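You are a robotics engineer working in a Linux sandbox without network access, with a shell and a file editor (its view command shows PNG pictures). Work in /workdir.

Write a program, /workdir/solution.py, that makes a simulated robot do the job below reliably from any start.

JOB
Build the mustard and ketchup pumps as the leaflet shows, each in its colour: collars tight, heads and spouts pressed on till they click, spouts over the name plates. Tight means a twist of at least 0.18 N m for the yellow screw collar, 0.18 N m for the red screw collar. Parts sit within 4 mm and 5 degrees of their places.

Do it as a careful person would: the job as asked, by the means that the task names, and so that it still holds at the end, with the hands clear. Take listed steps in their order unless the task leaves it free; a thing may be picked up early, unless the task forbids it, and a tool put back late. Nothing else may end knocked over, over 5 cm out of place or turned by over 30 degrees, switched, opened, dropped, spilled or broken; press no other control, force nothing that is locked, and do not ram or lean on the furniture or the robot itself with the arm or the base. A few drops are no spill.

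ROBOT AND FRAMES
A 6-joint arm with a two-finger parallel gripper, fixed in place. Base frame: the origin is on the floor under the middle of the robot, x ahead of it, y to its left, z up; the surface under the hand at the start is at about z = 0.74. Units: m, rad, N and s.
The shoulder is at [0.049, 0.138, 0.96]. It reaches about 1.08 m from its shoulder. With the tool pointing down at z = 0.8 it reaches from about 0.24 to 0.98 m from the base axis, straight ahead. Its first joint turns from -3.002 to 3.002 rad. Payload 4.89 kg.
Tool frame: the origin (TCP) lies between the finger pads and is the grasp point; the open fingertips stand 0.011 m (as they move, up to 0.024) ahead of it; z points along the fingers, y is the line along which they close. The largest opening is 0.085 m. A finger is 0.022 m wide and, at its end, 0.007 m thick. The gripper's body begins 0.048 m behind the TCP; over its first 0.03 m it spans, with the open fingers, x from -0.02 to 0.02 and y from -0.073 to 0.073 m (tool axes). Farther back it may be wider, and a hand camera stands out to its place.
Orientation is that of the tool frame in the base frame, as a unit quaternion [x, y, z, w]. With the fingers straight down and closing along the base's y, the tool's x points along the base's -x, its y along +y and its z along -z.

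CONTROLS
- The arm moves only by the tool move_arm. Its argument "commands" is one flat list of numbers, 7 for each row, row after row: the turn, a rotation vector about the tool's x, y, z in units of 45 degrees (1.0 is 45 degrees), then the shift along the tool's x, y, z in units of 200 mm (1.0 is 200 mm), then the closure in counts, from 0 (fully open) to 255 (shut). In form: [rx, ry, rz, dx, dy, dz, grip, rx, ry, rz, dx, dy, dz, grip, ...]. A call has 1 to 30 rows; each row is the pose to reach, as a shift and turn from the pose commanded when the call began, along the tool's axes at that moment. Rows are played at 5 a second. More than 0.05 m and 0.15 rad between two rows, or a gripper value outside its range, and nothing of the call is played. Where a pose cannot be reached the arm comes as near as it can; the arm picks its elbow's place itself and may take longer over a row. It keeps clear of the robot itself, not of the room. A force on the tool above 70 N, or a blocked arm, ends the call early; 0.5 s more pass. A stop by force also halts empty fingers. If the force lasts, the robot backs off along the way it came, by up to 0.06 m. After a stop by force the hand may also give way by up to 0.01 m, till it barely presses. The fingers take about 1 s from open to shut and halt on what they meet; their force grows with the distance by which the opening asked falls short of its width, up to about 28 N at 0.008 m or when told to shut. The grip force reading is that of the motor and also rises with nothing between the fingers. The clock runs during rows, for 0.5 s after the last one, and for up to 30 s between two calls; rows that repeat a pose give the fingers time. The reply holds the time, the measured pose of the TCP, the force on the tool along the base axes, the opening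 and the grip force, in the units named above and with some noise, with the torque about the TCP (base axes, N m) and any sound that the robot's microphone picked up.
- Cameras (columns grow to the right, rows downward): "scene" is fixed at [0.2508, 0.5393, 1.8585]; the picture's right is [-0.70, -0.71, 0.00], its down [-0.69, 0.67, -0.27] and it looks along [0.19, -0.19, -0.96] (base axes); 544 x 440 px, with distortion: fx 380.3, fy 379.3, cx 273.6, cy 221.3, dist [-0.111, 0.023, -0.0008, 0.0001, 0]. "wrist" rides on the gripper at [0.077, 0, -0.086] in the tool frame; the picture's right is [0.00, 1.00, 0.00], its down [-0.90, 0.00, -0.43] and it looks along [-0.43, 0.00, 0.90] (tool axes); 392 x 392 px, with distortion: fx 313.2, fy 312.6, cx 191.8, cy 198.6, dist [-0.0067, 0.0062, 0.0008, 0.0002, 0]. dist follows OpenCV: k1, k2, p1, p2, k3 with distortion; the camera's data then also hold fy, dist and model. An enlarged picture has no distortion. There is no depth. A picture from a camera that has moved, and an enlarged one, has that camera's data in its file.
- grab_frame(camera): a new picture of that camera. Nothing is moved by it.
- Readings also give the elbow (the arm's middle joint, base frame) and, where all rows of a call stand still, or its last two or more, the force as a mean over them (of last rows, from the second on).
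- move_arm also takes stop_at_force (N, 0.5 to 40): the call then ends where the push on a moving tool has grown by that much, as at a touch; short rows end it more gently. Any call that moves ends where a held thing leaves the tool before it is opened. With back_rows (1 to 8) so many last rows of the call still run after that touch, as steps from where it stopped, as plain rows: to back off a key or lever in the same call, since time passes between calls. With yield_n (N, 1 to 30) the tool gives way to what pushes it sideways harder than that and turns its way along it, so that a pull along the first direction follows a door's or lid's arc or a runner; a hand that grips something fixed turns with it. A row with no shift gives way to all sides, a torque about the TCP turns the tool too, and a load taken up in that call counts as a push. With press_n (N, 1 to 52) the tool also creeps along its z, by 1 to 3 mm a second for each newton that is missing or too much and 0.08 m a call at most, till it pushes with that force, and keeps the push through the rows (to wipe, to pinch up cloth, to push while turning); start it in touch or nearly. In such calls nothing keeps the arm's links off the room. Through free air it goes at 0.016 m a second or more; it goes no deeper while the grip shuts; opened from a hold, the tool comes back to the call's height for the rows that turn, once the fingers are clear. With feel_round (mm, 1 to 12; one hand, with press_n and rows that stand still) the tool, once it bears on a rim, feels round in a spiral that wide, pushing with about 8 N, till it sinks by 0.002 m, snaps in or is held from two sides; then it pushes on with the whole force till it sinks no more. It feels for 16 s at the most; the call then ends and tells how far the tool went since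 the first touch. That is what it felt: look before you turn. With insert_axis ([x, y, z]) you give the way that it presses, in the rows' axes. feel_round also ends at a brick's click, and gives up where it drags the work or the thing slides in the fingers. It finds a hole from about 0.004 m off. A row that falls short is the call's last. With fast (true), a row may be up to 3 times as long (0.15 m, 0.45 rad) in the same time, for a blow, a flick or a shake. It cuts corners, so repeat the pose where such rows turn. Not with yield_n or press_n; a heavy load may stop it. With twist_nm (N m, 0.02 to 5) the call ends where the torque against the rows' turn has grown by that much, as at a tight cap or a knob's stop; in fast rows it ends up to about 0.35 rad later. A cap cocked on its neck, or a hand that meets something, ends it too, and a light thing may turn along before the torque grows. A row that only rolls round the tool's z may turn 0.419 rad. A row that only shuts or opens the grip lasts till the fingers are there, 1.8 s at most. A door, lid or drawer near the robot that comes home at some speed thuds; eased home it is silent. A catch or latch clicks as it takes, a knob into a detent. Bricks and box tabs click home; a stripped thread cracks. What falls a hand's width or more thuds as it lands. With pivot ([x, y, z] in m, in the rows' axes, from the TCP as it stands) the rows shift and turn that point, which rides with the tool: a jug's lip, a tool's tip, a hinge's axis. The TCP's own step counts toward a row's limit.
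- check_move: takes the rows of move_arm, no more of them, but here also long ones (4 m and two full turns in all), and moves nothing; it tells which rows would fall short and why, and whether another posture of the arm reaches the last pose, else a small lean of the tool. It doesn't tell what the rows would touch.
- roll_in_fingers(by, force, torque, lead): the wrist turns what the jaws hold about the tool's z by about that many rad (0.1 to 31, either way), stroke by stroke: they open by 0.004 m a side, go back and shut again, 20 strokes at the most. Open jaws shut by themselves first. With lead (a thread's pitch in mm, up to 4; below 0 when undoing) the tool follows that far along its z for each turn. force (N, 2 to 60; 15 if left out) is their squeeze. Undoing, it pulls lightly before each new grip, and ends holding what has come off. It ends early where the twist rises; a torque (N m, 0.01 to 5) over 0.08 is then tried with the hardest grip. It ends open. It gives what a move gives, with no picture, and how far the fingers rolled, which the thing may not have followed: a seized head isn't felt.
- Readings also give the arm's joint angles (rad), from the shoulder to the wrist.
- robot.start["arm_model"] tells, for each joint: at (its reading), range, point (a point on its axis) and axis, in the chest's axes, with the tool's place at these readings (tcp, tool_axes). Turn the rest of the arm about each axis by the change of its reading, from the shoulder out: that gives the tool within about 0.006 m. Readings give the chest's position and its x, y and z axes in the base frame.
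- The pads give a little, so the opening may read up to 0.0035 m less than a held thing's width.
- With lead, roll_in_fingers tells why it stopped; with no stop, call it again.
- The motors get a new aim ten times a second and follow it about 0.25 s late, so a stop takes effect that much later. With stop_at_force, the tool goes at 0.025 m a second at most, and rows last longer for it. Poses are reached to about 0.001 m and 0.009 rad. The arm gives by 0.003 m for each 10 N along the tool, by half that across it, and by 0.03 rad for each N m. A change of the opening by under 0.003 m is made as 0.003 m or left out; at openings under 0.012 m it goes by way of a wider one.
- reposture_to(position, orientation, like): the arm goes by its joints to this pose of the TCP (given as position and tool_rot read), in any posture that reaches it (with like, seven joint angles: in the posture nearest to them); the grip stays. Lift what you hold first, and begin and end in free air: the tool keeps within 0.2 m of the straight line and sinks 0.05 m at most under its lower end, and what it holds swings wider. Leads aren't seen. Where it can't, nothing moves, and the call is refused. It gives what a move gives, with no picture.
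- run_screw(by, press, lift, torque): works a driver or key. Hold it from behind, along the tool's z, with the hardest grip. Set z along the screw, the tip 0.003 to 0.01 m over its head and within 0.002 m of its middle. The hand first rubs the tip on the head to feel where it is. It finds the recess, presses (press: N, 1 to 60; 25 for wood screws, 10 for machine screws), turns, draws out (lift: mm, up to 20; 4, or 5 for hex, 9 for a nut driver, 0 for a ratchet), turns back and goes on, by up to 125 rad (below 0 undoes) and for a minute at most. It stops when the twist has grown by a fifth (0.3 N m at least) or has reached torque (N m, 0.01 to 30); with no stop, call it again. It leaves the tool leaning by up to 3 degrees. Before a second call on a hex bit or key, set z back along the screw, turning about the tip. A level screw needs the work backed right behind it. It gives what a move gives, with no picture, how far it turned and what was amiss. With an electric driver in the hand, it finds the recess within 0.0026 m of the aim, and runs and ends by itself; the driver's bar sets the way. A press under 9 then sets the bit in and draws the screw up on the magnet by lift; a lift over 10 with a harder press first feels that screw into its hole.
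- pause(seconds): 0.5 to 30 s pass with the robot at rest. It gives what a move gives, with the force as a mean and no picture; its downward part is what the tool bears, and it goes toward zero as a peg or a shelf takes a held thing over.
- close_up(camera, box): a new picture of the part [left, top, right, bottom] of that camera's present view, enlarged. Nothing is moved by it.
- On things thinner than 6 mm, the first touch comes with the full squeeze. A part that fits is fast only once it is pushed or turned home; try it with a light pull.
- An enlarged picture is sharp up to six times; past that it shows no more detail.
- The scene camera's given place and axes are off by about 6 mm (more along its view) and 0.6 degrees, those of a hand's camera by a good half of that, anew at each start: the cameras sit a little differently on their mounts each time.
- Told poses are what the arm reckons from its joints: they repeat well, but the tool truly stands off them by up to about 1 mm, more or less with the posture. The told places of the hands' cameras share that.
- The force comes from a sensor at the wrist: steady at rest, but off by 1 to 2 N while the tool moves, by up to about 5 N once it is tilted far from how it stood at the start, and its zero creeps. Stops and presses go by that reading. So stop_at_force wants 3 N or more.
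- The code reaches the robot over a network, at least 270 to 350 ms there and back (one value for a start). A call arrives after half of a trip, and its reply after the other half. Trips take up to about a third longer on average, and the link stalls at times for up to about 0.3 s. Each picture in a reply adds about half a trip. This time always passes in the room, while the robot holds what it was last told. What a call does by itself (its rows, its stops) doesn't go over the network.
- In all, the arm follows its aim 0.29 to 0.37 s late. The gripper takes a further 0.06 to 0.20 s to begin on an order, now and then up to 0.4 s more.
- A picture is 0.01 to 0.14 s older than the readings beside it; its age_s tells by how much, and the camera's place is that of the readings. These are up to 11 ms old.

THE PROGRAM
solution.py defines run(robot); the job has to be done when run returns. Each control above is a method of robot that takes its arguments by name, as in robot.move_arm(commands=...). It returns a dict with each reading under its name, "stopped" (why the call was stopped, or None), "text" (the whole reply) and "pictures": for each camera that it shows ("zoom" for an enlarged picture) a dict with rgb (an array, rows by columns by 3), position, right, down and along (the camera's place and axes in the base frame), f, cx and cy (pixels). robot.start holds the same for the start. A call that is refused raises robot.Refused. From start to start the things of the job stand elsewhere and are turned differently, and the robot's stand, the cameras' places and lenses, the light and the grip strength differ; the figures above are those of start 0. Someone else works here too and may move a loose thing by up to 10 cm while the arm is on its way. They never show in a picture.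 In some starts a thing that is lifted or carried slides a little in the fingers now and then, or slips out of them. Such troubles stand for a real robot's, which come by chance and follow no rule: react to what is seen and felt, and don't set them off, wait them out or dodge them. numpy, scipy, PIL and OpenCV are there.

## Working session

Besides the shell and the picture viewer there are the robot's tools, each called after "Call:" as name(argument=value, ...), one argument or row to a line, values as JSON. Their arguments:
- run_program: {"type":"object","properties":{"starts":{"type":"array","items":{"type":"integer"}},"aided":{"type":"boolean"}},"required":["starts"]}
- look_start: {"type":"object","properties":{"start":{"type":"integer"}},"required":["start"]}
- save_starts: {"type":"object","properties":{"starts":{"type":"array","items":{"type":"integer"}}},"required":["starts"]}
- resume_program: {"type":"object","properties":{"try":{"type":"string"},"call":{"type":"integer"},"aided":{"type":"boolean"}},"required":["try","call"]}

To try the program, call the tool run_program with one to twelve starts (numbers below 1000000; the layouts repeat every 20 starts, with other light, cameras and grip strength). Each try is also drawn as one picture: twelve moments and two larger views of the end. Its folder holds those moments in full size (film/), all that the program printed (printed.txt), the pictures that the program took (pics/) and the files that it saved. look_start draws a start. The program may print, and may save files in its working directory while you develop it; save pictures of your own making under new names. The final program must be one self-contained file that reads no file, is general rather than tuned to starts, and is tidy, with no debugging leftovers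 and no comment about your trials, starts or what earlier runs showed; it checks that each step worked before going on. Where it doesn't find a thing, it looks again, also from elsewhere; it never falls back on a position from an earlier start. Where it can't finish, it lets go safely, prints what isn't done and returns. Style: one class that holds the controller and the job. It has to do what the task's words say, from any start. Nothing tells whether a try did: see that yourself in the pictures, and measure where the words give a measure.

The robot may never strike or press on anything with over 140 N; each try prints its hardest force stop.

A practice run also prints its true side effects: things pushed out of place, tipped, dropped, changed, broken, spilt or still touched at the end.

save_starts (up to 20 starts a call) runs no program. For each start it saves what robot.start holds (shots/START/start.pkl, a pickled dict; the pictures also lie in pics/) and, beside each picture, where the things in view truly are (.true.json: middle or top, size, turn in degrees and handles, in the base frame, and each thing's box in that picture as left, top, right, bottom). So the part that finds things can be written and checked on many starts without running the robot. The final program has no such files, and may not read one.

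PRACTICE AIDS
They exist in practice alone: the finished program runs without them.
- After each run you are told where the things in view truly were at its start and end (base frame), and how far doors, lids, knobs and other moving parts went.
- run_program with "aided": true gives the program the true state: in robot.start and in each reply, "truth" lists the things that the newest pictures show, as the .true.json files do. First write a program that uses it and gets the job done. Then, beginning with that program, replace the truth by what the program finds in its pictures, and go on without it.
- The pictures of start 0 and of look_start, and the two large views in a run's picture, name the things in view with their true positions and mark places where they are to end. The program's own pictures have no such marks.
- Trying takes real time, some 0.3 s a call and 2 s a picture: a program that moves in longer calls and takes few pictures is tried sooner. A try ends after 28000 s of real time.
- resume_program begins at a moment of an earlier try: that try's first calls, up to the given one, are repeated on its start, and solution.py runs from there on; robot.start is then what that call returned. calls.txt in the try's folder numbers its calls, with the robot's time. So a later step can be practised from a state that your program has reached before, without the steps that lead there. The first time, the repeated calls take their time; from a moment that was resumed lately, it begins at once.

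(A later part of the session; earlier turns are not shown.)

Call:
run_program(
  starts=[90,91,92,93,94,95,96,97,98,99,100,103],
  aided=false,
)

```text
start 90: the program ran to its end; ended at 1155 s after 484 calls; force stops 0; side effects: none; picture: runs/035_start90/film.png
truly, at the start (base frame, m): pump stand middle [0.662, 0.158, 0.771], turned 177.0 degrees; sauce well middle [0.552, 0.357, 0.787], turned -19.0 degrees; yellow pump plate middle [0.502, 0.51, 0.755], turned -15.0 degrees; pump barrel middle [0.448, 0.203, 0.799], turned -90.0 degrees; yellow plunger middle [0.719, 0.426, 0.822], turned -98.0 degrees; sauce well middle [0.39, 0.067, 0.787], turned -173.0 degrees; red pump plate middle [0.545, -0.105, 0.755], turned -18.0 degrees; pump barrel middle [0.434, -0.113, 0.799], turned -116.0 degrees; red plunger middle [0.717, -0.092, 0.822], turned -98.0 degrees; yellow screw collar middle [0.436, 0.307, 0.752], turned -36.0 degrees; yellow pump head middle [0.499, 0.612, 0.753], turned -47.0 degrees; yellow spout middle [0.706, 0.508, 0.788], turned -98.0 degrees; red screw collar middle [0.565, -0.234, 0.752], turned 80.0 degrees; red pump head middle [0.629, -0.3, 0.753], turned 91.0 degrees; red spout middle [0.682, -0.168, 0.788], turned -98.0 degrees; drying block middle [0.717, -0.092, 0.757], turned -98.0 degrees
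truly, at the end (base frame, m): pump stand middle [0.662, 0.158, 0.771], turned 177.0 degrees; sauce well middle [0.712, 0.13, 0.797], turned -2.0 degrees; yellow pump plate middle [0.712, 0.131, 0.852], turned 178.0 degrees; sauce well middle [0.608, 0.136, 0.797], turned 177.0 degrees; red pump plate middle [0.608, 0.136, 0.852], turned 178.0 degrees; yellow screw collar middle [0.711, 0.112, 0.87], turned -81.0 degrees; yellow pump head middle [0.711, 0.111, 0.916], turned -95.0 degrees; yellow spout middle [0.714, 0.186, 0.869], turned 178.0 degrees; red screw collar middle [0.607, 0.117, 0.87], turned 92.0 degrees; red pump head middle [0.607, 0.117, 0.916], turned 133.0 degrees; red spout middle [0.61, 0.191, 0.869], turned 178.0 degrees; pump leaflet middle [0.892, 0.179, 0.873], turned -91.0 degrees; drying block middle [0.719, 0.426, 0.757], turned -98.0 degrees; drying block middle [0.718, -0.09, 0.757], turned -98.0 degrees
yellow plate: the plate is not where it was expected
Both pumps are built.

start 91: the program ran to its end; ended at 1033 s after 456 calls; force stops 0; side effects: none; picture: runs/035_start91/film.png
truly, at the start (base frame, m): pump stand middle [0.728, 0.158, 0.771], turned -89.0 degrees; sauce well middle [0.593, 0.331, 0.787], turned 101.0 degrees; yellow pump plate middle [0.716, 0.613, 0.755], turned -78.0 degrees; pump barrel middle [0.893, 0.257, 0.799], turned 82.0 degrees; yellow plunger middle [0.749, 0.426, 0.822], turned -57.0 degrees; sauce well middle [0.881, -0.288, 0.787], turned 96.0 degrees; red pump plate middle [0.545, 0.136, 0.755], turned 179.0 degrees; pump barrel middle [0.684, -0.037, 0.799], turned -43.0 degrees; red plunger middle [0.866, -0.086, 0.822], turned -81.0 degrees; yellow screw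 collar middle [0.97, 0.464, 0.752], turned -44.0 degrees; yellow pump head middle [0.876, 0.354, 0.753], turned -36.0 degrees; yellow spout middle [0.686, 0.48, 0.788], turned -57.0 degrees; red screw collar middle [0.772, -0.025, 0.752], turned 108.0 degrees; red pump head middle [0.643, -0.109, 0.753], turned -117.0 degrees; red spout middle [0.854, -0.169, 0.788], turned -81.0 degrees; drying block middle [0.866, -0.086, 0.757], turned -81.0 degrees
truly, at the end (base frame, m): pump stand middle [0.728, 0.158, 0.771], turned -89.0 degrees; sauce well middle [0.753, 0.21, 0.797], turned 90.0 degrees; yellow pump plate middle [0.753, 0.21, 0.852], turned -89.0 degrees; sauce well middle [0.755, 0.106, 0.797], turned 92.0 degrees; red pump plate middle [0.755, 0.106, 0.852], turned -87.0 degrees; yellow screw collar middle [0.772, 0.21, 0.87], turned -70.0 degrees; yellow pump head middle [0.772, 0.21, 0.916], turned -36.0 degrees; yellow spout middle [0.697, 0.209, 0.869], turned -89.0 degrees; red screw collar middle [0.774, 0.107, 0.87], turned 113.0 degrees; red pump head middle [0.774, 0.107, 0.916], turned -101.0 degrees; red spout middle [0.7, 0.104, 0.869], turned -89.0 degrees; drying block middle [0.866, -0.086, 0.757], turned -81.0 degrees; pump leaflet middle [1.039, 0.137, 0.873], turned -91.0 degrees; drying block middle [0.749, 0.426, 0.757], turned -57.0 degrees
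Both pumps are built.

start 92: the program ran to its end; ended at 1092 s after 478 calls; force stops 0; side effects: none; picture: runs/035_start92/film.png
truly, at the start (base frame, m): pump stand middle [0.714, 0.3, 0.771], turned 87.0 degrees; sauce well middle [0.409, 0.441, 0.787], turned -147.0 degrees; yellow pump plate middle [0.602, 0.752, 0.755], turned 172.0 degrees; pump barrel middle [0.843, 0.568, 0.799], turned -41.0 degrees; yellow plunger middle [0.751, 0.558, 0.822], turned -91.0 degrees; sauce well middle [0.452, 0.18, 0.787], turned 129.0 degrees; red pump plate middle [0.604, -0.134, 0.755], turned -38.0 degrees; pump barrel middle [0.542, 0.155, 0.799], turned 79.0 degrees; red plunger middle [0.778, 0.04, 0.822], turned -89.0 degrees; yellow screw collar middle [0.598, 0.504, 0.752], turned -176.0 degrees; yellow pump head middle [0.574, 0.356, 0.753], turned 177.0 degrees; yellow spout middle [0.728, 0.639, 0.788], turned -91.0 degrees; red screw collar middle [0.588, 0.029, 0.752], turned -111.0 degrees; red pump head middle [0.422, 0.031, 0.753], turned -122.0 degrees; red spout middle [0.756, -0.04, 0.788], turned -89.0 degrees
truly, at the end (base frame, m): pump stand middle [0.714, 0.3, 0.771], turned 87.0 degrees; sauce well middle [0.685, 0.25, 0.797], turned 88.0 degrees; yellow pump plate middle [0.685, 0.249, 0.852], turned 88.0 degrees; sauce well middle [0.691, 0.353, 0.797], turned 86.0 degrees; red pump plate middle [0.692, 0.353, 0.852], turned 86.0 degrees; yellow screw collar middle [0.666, 0.25, 0.87], turned 154.0 degrees; yellow pump head middle [0.666, 0.25, 0.916], turned 173.0 degrees; yellow spout middle [0.741, 0.246, 0.869], turned 86.0 degrees; red screw collar middle [0.673, 0.355, 0.87], turned -95.0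 degrees; red pump head middle [0.673, 0.354, 0.916], turned -81.0 degrees; red spout middle [0.747, 0.35, 0.869], turned 87.0 degrees; pump leaflet middle [0.946, 0.254, 0.873], turned -88.0 degrees; drying block middle [0.751, 0.558, 0.757], turned -91.0 degrees; drying block middle [0.778, 0.04, 0.757], turned -89.0 degrees
Both pumps are built.

start 93: the program ran to its end; ended at 1110 s after 483 calls; force stops 0; side effects: none; picture: runs/035_start93/film.png
truly, at the start (base frame, m): pump stand middle [0.567, 0.277, 0.771], turned 178.0 degrees; sauce well middle [0.497, 0.452, 0.787], turned -120.0 degrees; yellow pump plate middle [0.622, 0.453, 0.755], turned 176.0 degrees; pump barrel middle [0.743, 0.326, 0.799], turned -165.0 degrees; yellow plunger middle [0.826, 0.504, 0.822], turned -80.0 degrees; sauce well middle [0.52, 0.08, 0.787], turned -162.0 degrees; red pump plate middle [0.644, 0.027, 0.755], turned 125.0 degrees; pump barrel middle [0.875, 0.035, 0.799], turned 3.0 degrees; red plunger middle [0.788, 0.043, 0.822], turned -95.0 degrees; yellow screw collar middle [0.515, 0.73, 0.752], turned 170.0 degrees; yellow pump head middle [0.524, 0.572, 0.753], turned 157.0 degrees; yellow spout middle [0.788, 0.579, 0.788], turned -80.0 degrees; red screw collar middle [0.751, -0.144, 0.752], turned -94.0 degrees; red pump head middle [0.552, -0.109, 0.753], turned 91.0 degrees; red spout middle [0.757, -0.035, 0.788], turned -95.0 degrees
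truly, at the end (base frame, m): pump stand middle [0.567, 0.277, 0.771], turned 178.0 degrees; sauce well middle [0.618, 0.25, 0.797], turned 178.0 degrees; yellow pump plate middle [0.618, 0.251, 0.852], turned 178.0 degrees; sauce well middle [0.513, 0.254, 0.797], turned 178.0 degrees; red pump plate middle [0.514, 0.254, 0.852], turned 178.0 degrees; yellow screw collar middle [0.617, 0.232, 0.87], turned 105.0 degrees; yellow pump head middle [0.617, 0.232, 0.916], turned 124.0 degrees; yellow spout middle [0.62, 0.307, 0.869], turned 178.0 degrees; red screw collar middle [0.513, 0.235, 0.87], turned -65.0 degrees; red pump head middle [0.513, 0.235, 0.916], turned 132.0 degrees; red spout middle [0.516, 0.31, 0.869], turned 177.0 degrees
red plate: the plate is not where it was expected
Both pumps are built.

start 94: the program ran to its end; ended at 1307 s after 529 calls; force stops 0; side effects: none; picture: runs/035_start94/film.png
truly, at the start (base frame, m): pump stand middle [0.592, 0.222, 0.771], turned 107.0 degrees; sauce well middle [0.353, 0.588, 0.787], turned 153.0 degrees; yellow pump plate middle [0.46, 0.408, 0.755], turned 87.0 degrees; pump barrel middle [0.716, 0.411, 0.799], turned -115.0 degrees; yellow plunger middle [0.652, 0.508, 0.822], turned -95.0 degrees; sauce well middle [0.406, 0.104, 0.787], turned -157.0 degrees; red pump plate middle [0.496, -0.077, 0.755], turned -105.0 degrees; pump barrel middle [0.807, -0.027, 0.799], turned 90.0 degrees; red plunger middle [0.7, -0.036, 0.822], turned -90.0 degrees; yellow screw collar middle [0.597, 0.707, 0.752], turned 85.0 degrees; yellow pump head middle [0.773, 0.583, 0.753], turned -111.0 degrees; yellow spout middle [0.635, 0.59, 0.788], turned -95.0 degrees; red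 screw collar middle [0.514, -0.197, 0.752], turned 112.0 degrees; red pump head middle [0.536, 0.054, 0.753], turned 149.0 degrees; red spout middle [0.675, -0.116, 0.788], turned -90.0 degrees; drying block middle [0.652, 0.508, 0.757], turned -95.0 degrees
truly, at the end (base frame, m): pump stand middle [0.592, 0.222, 0.771], turned 107.0 degrees; sauce well middle [0.583, 0.166, 0.797], turned 107.0 degrees; yellow pump plate middle [0.583, 0.166, 0.852], turned 108.0 degrees; sauce well middle [0.552, 0.265, 0.797], turned -73.0 degrees; red pump plate middle [0.552, 0.264, 0.852], turned 107.0 degrees; yellow screw collar middle [0.565, 0.16, 0.87], turned 30.0 degrees; yellow pump head middle [0.565, 0.16, 0.916], turned -138.0 degrees; yellow spout middle [0.636, 0.183, 0.869], turned 109.0 degrees; red screw collar middle [0.534, 0.259, 0.87], turned 157.0 degrees; red pump head middle [0.534, 0.259, 0.916], turned 148.0 degrees; red spout middle [0.606, 0.28, 0.869], turned 107.0 degrees; pump leaflet middle [0.874, 0.25, 0.873], turned -84.0 degrees; drying block middle [0.652, 0.508, 0.757], turned -95.0 degrees
red barrel: the barrel was lost: it slipped out of the fingers
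Both pumps are built.

start 95: the program ran to its end; ended at 1018 s after 450 calls; force stops 0; side effects: none; picture: runs/035_start95/film.png
truly, at the start (base frame, m): pump stand middle [0.735, 0.051, 0.771], turned -174.0 degrees; sauce well middle [0.54, 0.028, 0.787], turned 148.0 degrees; yellow pump plate middle [0.535, 0.277, 0.755], turned -98.0 degrees; pump barrel middle [0.68, 0.416, 0.799], turned -87.0 degrees; yellow plunger middle [0.83, 0.351, 0.822], turned -88.0 degrees; sauce well middle [0.554, 0.165, 0.787], turned -44.0 degrees; red pump plate middle [0.557, -0.201, 0.755], turned 97.0 degrees; pump barrel middle [0.598, -0.327, 0.799], turned -27.0 degrees; red plunger middle [0.825, -0.18, 0.822], turned -86.0 degrees; yellow screw collar middle [0.604, 0.41, 0.752], turned -43.0 degrees; yellow pump head middle [0.685, 0.247, 0.753], turned 6.0 degrees; yellow spout middle [0.802, 0.43, 0.788], turned -88.0 degrees; red screw collar middle [0.727, -0.156, 0.752], turned -76.0 degrees; red pump head middle [0.524, -0.125, 0.753], turned 46.0 degrees; red spout middle [0.807, -0.262, 0.788], turned -86.0 degrees; drying block middle [0.825, -0.18, 0.757], turned -86.0 degrees
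truly, at the end (base frame, m): pump stand middle [0.735, 0.051, 0.771], turned -174.0 degrees; sauce well middle [0.686, 0.02, 0.797], turned -174.0 degrees; yellow pump plate middle [0.789, 0.03, 0.852], turned -173.0 degrees; sauce well middle [0.789, 0.03, 0.797], turned -174.0 degrees; red pump plate middle [0.685, 0.02, 0.852], turned -173.0 degrees; yellow screw collar middle [0.791, 0.011, 0.87], turned -100.0 degrees; yellow pump head middle [0.791, 0.011, 0.916], turned -17.0 degrees; yellow spout middle [0.781, 0.085, 0.869], turned -171.0 degrees; red screw collar middle [0.687, 0.001, 0.87], turned -73.0 degrees; red pump head middle [0.687, 0.001, 0.916], turned 68.0 degrees; red spout middle [0.678, 0.075, 0.869], turned -171.0 degrees; pump leaflet middle [0.997, 0.071, 0.873], turned -90.0 degrees; drying block middle [0.825, -0.18, 0.757], turned -86.0 degrees
Both pumps are built.

start 96: the program ran to its end; ended at 1117 s after 476 calls; force stops 0; side effects: none; picture: runs/035_start96/film.png
truly, at the start (base frame, m): pump stand middle [0.77, 0.172, 0.771], turned 2.0 degrees; sauce well middle [0.565, 0.442, 0.787], turned -93.0 degrees; yellow pump plate middle [0.557, 0.247, 0.755], turned 6.0 degrees; pump barrel middle [0.84, 0.547, 0.799], turned 43.0 degrees; yellow plunger middle [0.81, 0.393, 0.822], turned -93.0 degrees; sauce well middle [0.547, 0.107, 0.787], turned -52.0 degrees; red pump plate middle [0.422, -0.062, 0.755], turned -91.0 degrees; pump barrel middle [0.554, 0.001, 0.799], turned -175.0 degrees; red plunger middle [0.774, -0.123, 0.822], turned -79.0 degrees; yellow screw collar middle [0.662, 0.63, 0.752], turned -51.0 degrees; yellow pump head middle [0.676, 0.441, 0.753], turned 129.0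 degrees; yellow spout middle [0.79, 0.475, 0.788], turned -93.0 degrees; red screw collar middle [0.655, -0.021, 0.752], turned 129.0 degrees; red pump head middle [0.515, -0.149, 0.753], turned 144.0 degrees; red spout middle [0.766, -0.206, 0.788], turned -79.0 degrees
truly, at the end (base frame, m): pump stand middle [0.77, 0.172, 0.771], turned 2.0 degrees; sauce well middle [0.718, 0.195, 0.797], turned -178.0 degrees; yellow pump plate middle [0.718, 0.195, 0.852], turned 3.0 degrees; sauce well middle [0.822, 0.198, 0.797], turned 2.0 degrees; red pump plate middle [0.823, 0.197, 0.852], turned 2.0 degrees; yellow screw collar middle [0.717, 0.214, 0.87], turned -88.0 degrees; yellow pump head middle [0.718, 0.214, 0.916], turned 115.0 degrees; yellow spout middle [0.721, 0.139, 0.869], turned 4.0 degrees; red screw collar middle [0.822, 0.216, 0.87], turned 134.0 degrees; red pump head middle [0.822, 0.216, 0.916], turned -177.0 degrees; red spout middle [0.823, 0.141, 0.869], turned -1.0 degrees; pump leaflet middle [0.996, 0.184, 0.873], turned -90.0 degrees; drying block middle [0.81, 0.393, 0.757], turned -93.0 degrees; drying block middle [0.774, -0.124, 0.757], turned -79.0 degrees
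red head: the head is not where it was expected
Both pumps are built.

start 97: the program ran to its end; ended at 1042 s after 469 calls; force stops 0; side effects: none; picture: runs/035_start97/film.png
truly, at the start (base frame, m): pump stand middle [0.52, 0.222, 0.771], turned 71.0 degrees; sauce well middle [0.541, 0.709, 0.787], turned -135.0 degrees; yellow pump plate middle [0.502, 0.425, 0.755], turned 128.0 degrees; pump barrel middle [0.762, 0.377, 0.799], turned 108.0 degrees; yellow plunger middle [0.719, 0.425, 0.822], turned -95.0 degrees; sauce well middle [0.721, 0.089, 0.787], turned -78.0 degrees; red plunger middle [0.748, -0.075, 0.822], turned -90.0 degrees; yellow screw collar middle [0.453, 0.544, 0.752], turned -51.0 degrees; yellow pump head middle [0.664, 0.601, 0.753], turned -147.0 degrees; yellow spout middle [0.702, 0.507, 0.788], turned -95.0 degrees; red screw collar middle [0.478, -0.02, 0.752], turned -117.0 degrees; red pump head middle [0.845, -0.145, 0.753], turned 154.0 degrees; red spout middle [0.724, -0.155, 0.788], turned -90.0 degrees; drying block middle [0.719, 0.425, 0.757], turned -95.0 degrees; pump leaflet middle [0.926, 0.155, 0.873], turned -94.0 degrees
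truly, at the end (base frame, m): pump stand middle [0.52, 0.222, 0.771], turned 71.0 degrees; sauce well middle [0.479, 0.181, 0.797], turned 70.0 degrees; yellow pump plate middle [0.478, 0.181, 0.852], turned 70.0 degrees; sauce well middle [0.513, 0.279, 0.797], turned -109.0 degrees; red pump plate middle [0.512, 0.279, 0.852], turned 71.0 degrees; yellow screw collar middle [0.46, 0.187, 0.87], turned -96.0 degrees; yellow pump head middle [0.46, 0.187, 0.916], turned 179.0 degrees; yellow spout middle [0.53, 0.161, 0.869], turned 68.0 degrees; red screw collar middle [0.494, 0.285, 0.87], turned -91.0 degrees; red pump head middle [0.495, 0.285, 0.916], turned -166.0 degrees; red spout middle [0.565, 0.261, 0.869], turned 71.0 degrees; drying block middle [0.719, 0.425, 0.757], turned -95.0 degrees
Both pumps are built.

start 98: the program ran to its end; ended at 1307 s after 553 calls; force stops 0; side effects: none; picture: runs/035_start98/film.png
truly, at the start (base frame, m): pump stand middle [0.713, 0.231, 0.771], turned -91.0 degrees; sauce well middle [0.518, 0.502, 0.787], turned 26.0 degrees; yellow pump plate middle [0.532, 0.365, 0.755], turned -66.0 degrees; pump barrel middle [0.573, 0.241, 0.799], turned 137.0 degrees; yellow plunger middle [0.713, 0.537, 0.822], turned -84.0 degrees; sauce well middle [0.743, -0.23, 0.787], turned -73.0 degrees; red pump plate middle [0.551, -0.052, 0.755], turned 90.0 degrees; pump barrel middle [0.872, -0.037, 0.799], turned 50.0 degrees; red plunger middle [0.763, -0.024, 0.822], turned -96.0 degrees; yellow screw collar middle [0.662, 0.713, 0.752], turned -72.0 degrees; yellow pump head middle [0.746, 0.374, 0.753], turned -70.0 degrees; yellow spout middle [0.68, 0.614, 0.788], turned -84.0 degrees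; red screw collar middle [0.608, 0.034, 0.752], turned -176.0 degrees; red pump head middle [0.597, -0.142, 0.753], turned -172.0 degrees; red spout middle [0.73, -0.101, 0.788], turned -96.0 degrees
truly, at the end (base frame, m): pump stand middle [0.713, 0.231, 0.771], turned -91.0 degrees; sauce well middle [0.74, 0.283, 0.797], turned -92.0 degrees; yellow pump plate middle [0.739, 0.283, 0.852], turned -93.0 degrees; yellow plunger middle [0.759, 0.282, 0.839], turned -105.0 degrees; sauce well middle [0.738, 0.179, 0.797], turned -92.0 degrees; red pump plate middle [0.738, 0.179, 0.852], turned -92.0 degrees; yellow screw collar middle [0.758, 0.282, 0.87], turned -120.0 degrees; yellow pump head middle [0.759, 0.282, 0.916], turned -13.0 degrees; yellow spout middle [0.684, 0.286, 0.869], turned -93.0 degrees; red screw collar middle [0.757, 0.179, 0.87], turned 178.0 degrees; red pump head middle [0.758, 0.179, 0.916], turned -130.0 degrees; red spout middle [0.682, 0.181, 0.869], turned -91.0 degrees; pump leaflet middle [0.948, 0.293, 0.873], turned -98.0 degrees; drying block middle [0.762, -0.023, 0.757], turned -96.0 degrees
yellow well: the well is not where it was expected
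yellow spout: there is no room to put the spout in
Both pumps are built.

start 99: the program ran to its end; ended at 999 s after 449 calls; force stops 0; side effects: none; picture: runs/035_start99/film.png
truly, at the start (base frame, m): pump stand middle [0.778, 0.153, 0.771], turned -80.0 degrees; sauce well middle [0.497, 0.235, 0.787], turned 124.0 degrees; yellow pump plate middle [0.543, 0.374, 0.755], turned 47.0 degrees; pump barrel middle [0.612, 0.046, 0.799], turned -119.0 degrees; yellow plunger middle [0.868, 0.399, 0.822], turned -90.0 degrees; sauce well middle [0.744, -0.067, 0.787], turned 77.0 degrees; red pump plate middle [0.993, -0.142, 0.755], turned 173.0 degrees; pump barrel middle [0.647, -0.01, 0.799], turned -180.0 degrees; red plunger middle [0.848, -0.125, 0.822], turned -90.0 degrees; yellow screw collar middle [0.674, 0.553, 0.752], turned -105.0 degrees; yellow pump head middle [0.668, 0.402, 0.753], turned -111.0 degrees; yellow spout middle [0.845, 0.479, 0.788], turned -90.0 degrees; red screw collar middle [0.513, -0.101, 0.752], turned -110.0 degrees; red pump head middle [0.749, -0.299, 0.753], turned 96.0 degrees; red spout middle [0.824, -0.205, 0.788], turned -90.0 degrees
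truly, at the end (base frame, m): pump stand middle [0.778, 0.153, 0.771], turned -80.0 degrees; sauce well middle [0.794, 0.209, 0.797], turned 100.0 degrees; yellow pump plate middle [0.795, 0.209, 0.852], turned -80.0 degrees; yellow plunger middle [0.813, 0.212, 0.839], turned -95.0 degrees; sauce well middle [0.813, 0.106, 0.797], turned 100.0 degrees; red pump plate middle [0.813, 0.106, 0.852], turned -79.0 degrees; red plunger middle [0.831, 0.109, 0.839], turned -64.0 degrees; yellow screw collar middle [0.813, 0.212, 0.87], turned -142.0 degrees; yellow pump head middle [0.813, 0.212, 0.916], turned -131.0 degrees; yellow spout middle [0.739, 0.199, 0.869], turned -81.0 degrees; red screw collar middle [0.831, 0.109, 0.87], turned -100.0 degrees; red pump head middle [0.831, 0.109, 0.916], turned 121.0 degrees; red spout middle [0.758, 0.096, 0.869], turned -80.0 degrees; pump leaflet middle [1.034, 0.183, 0.873], turned -94.0 degrees; drying block middle [0.848, -0.125, 0.757], turned -90.0 degrees; drying block middle [0.868, 0.399, 0.757], turned -90.0 degrees
Both pumps are built.

start 100: the program ran to its end; ended at 1119 s after 476 calls; force stops 0; side effects: none; picture: runs/035_start100/film.png
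truly, at the start (base frame, m): pump stand middle [0.541, 0.315, 0.771], turned -178.0 degrees; sauce well middle [0.585, 0.481, 0.787], turned -82.0 degrees; yellow pump plate middle [0.372, 0.731, 0.755], turned 85.0 degrees; pump barrel middle [0.395, 0.526, 0.799], turned -110.0 degrees; yellow plunger middle [0.72, 0.525, 0.822], turned -102.0 degrees; sauce well middle [0.524, 0.16, 0.787], turned -71.0 degrees; red pump plate middle [0.457, -0.126, 0.755], turned 81.0 degrees; pump barrel middle [0.697, 0.317, 0.799], turned -55.0 degrees; red plunger middle [0.693, 0.076, 0.822], turned -101.0 degrees; yellow screw collar middle [0.709, 0.701, 0.752], turned -114.0 degrees; yellow pump head middle [0.627, 0.567, 0.753], turned 128.0 degrees; yellow spout middle [0.712, 0.609, 0.788], turned -102.0 degrees; red pump head middle [0.669, -0.112, 0.753], turned 57.0 degrees; red spout middle [0.653, 0.003, 0.788], turned -101.0 degrees
truly, at the end (base frame, m): pump stand middle [0.541, 0.315, 0.771], turned -178.0 degrees; sauce well middle [0.594, 0.292, 0.797], turned 2.0 degrees; yellow pump plate middle [0.595, 0.292, 0.852], turned -178.0 degrees; red pump plate middle [0.491, 0.287, 0.852], turned -179.0 degrees; yellow screw collar middle [0.595, 0.273, 0.87], turned -152.0 degrees; yellow pump head middle [0.595, 0.273, 0.916], turned 115.0 degrees; yellow spout middle [0.593, 0.348, 0.869], turned -178.0 degrees; red screw collar middle [0.491, 0.268, 0.87], turned 133.0 degrees; red pump head middle [0.491, 0.268, 0.916], turned 103.0 degrees; red spout middle [0.489, 0.343, 0.869], turned -179.0 degrees; drying block middle [0.72, 0.525, 0.757], turned -102.0 degrees; drying block middle [0.693, 0.076, 0.757], turned -101.0 degrees
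red well: the well is not where it was expected
Both pumps are built.

start 103: the program ran to its end; ended at 1148 s after 488 calls; force stops 0; side effects: none; picture: runs/035_start103/film.png
truly, at the start (base frame, m): pump stand middle [0.699, 0.201, 0.771], turned -151.0 degrees; sauce well middle [0.551, 0.388, 0.787], turned -110.0 degrees; yellow pump plate middle [0.62, 0.485, 0.755], turned -101.0 degrees; pump barrel middle [0.825, 0.574, 0.799], turned -155.0 degrees; yellow plunger middle [0.736, 0.491, 0.822], turned -85.0 degrees; sauce well middle [0.493, 0.045, 0.787], turned 34.0 degrees; red pump plate middle [0.688, -0.051, 0.755], turned 0.0 degrees; pump barrel middle [0.55, -0.236, 0.799], turned 145.0 degrees; red plunger middle [0.779, -0.111, 0.822], turned -87.0 degrees; yellow screw collar middle [0.661, 0.662, 0.752], turned 150.0 degrees; yellow pump head middle [0.496, 0.165, 0.753], turned 162.0 degrees; yellow spout middle [0.705, 0.569, 0.788], turned -85.0 degrees; red screw collar middle [0.539, -0.116, 0.752], turned -2.0 degrees; red pump head middle [0.403, 0.019, 0.753], turned 9.0 degrees; red spout middle [0.759, -0.192, 0.788], turned -87.0 degrees
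truly, at the end (base frame, m): pump stand middle [0.699, 0.201, 0.771], turned -151.0 degrees; sauce well middle [0.756, 0.205, 0.797], turned -151.0 degrees; yellow pump plate middle [0.756, 0.204, 0.852], turned -151.0 degrees; sauce well middle [0.666, 0.153, 0.797], turned 29.0 degrees; red pump plate middle [0.666, 0.153, 0.852], turned -151.0 degrees; yellow screw collar middle [0.765, 0.188, 0.87], turned 100.0 degrees; yellow pump head middle [0.766, 0.188, 0.916], turned 160.0 degrees; yellow spout middle [0.729, 0.253, 0.869], turned -150.0 degrees; red screw collar middle [0.676, 0.136, 0.87], turned 16.0 degrees; red pump head middle [0.676, 0.136, 0.916], turned 33.0 degrees; red spout middle [0.64, 0.202, 0.869], turned -152.0 degrees; pump leaflet middle [0.941, 0.179, 0.873], turned -90.0 degrees; drying block middle [0.736, 0.491, 0.757], turned -85.0 degrees
red barrel: the barrel was lost: it slipped out of the fingers
red barrel: the arm did not get there (stopped in row 1: the held thing left the tool; the commanded pose is now the measured one)
Both pumps are built.
```

View /workdir/runs/035_start95/film.png

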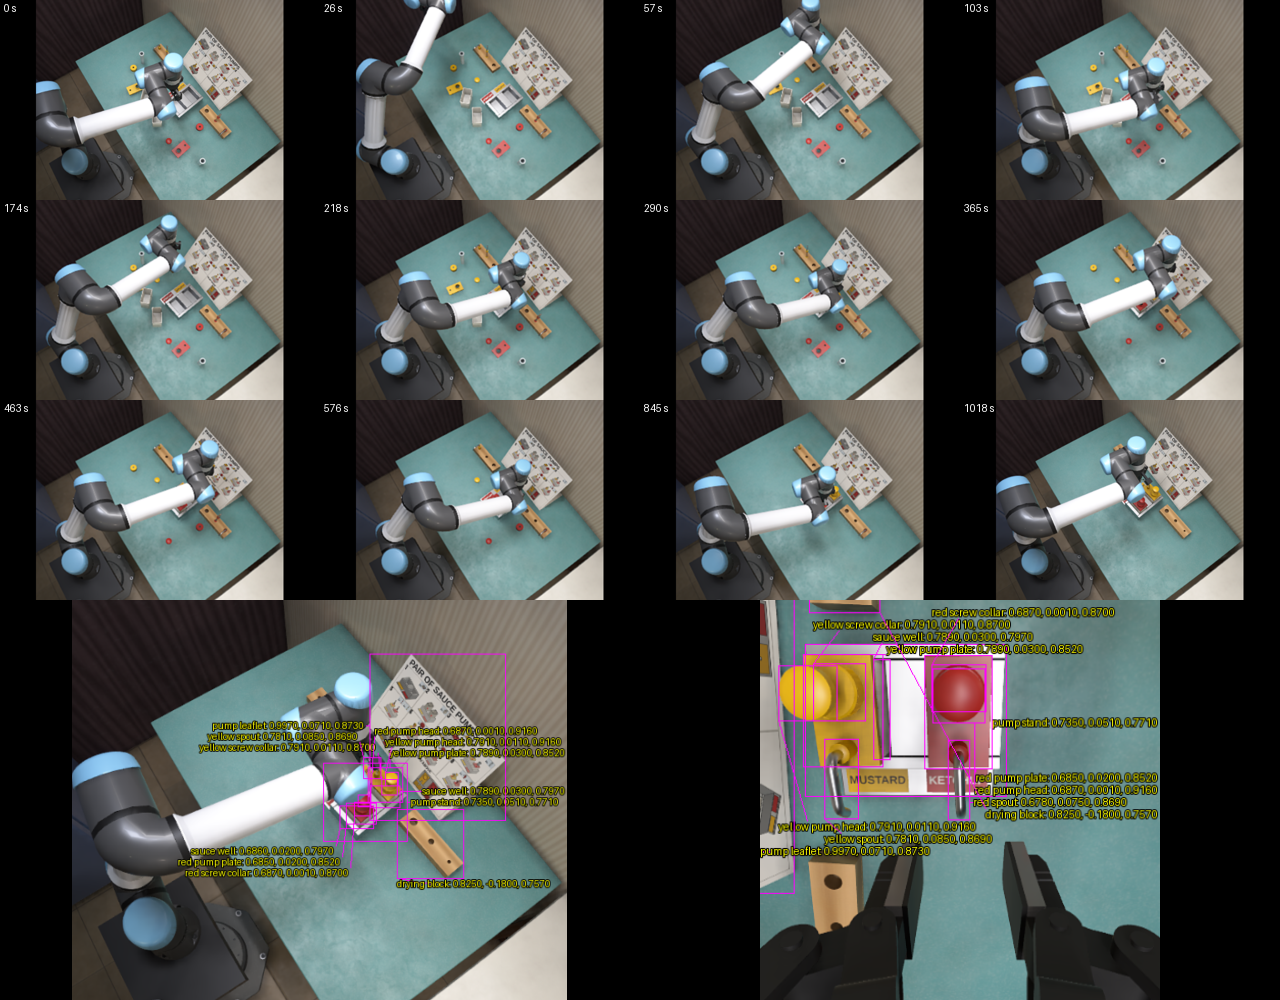

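```bash
cd /workdir; for d in runs/035_*; do echo $d $(grep -c roll_in_fingers $d/calls.txt) $(wc -l < $d/calls.txt); done; grep roll_in runs/035_start95/calls.txt | cut -c1-300
```

```text
runs/035_start100 2 476
runs/035_start103 2 488
runs/035_start90 2 484
runs/035_start91 2 456
runs/035_start92 2 478
runs/035_start93 2 483
runs/035_start94 2 529
runs/035_start95 2 450
runs/035_start96 2 476
runs/035_start97 2 469
runs/035_start98 2 553
runs/035_start99 2 449
279 642.9 s roll_in_fingers
313 761.4 s roll_in_fingers
```

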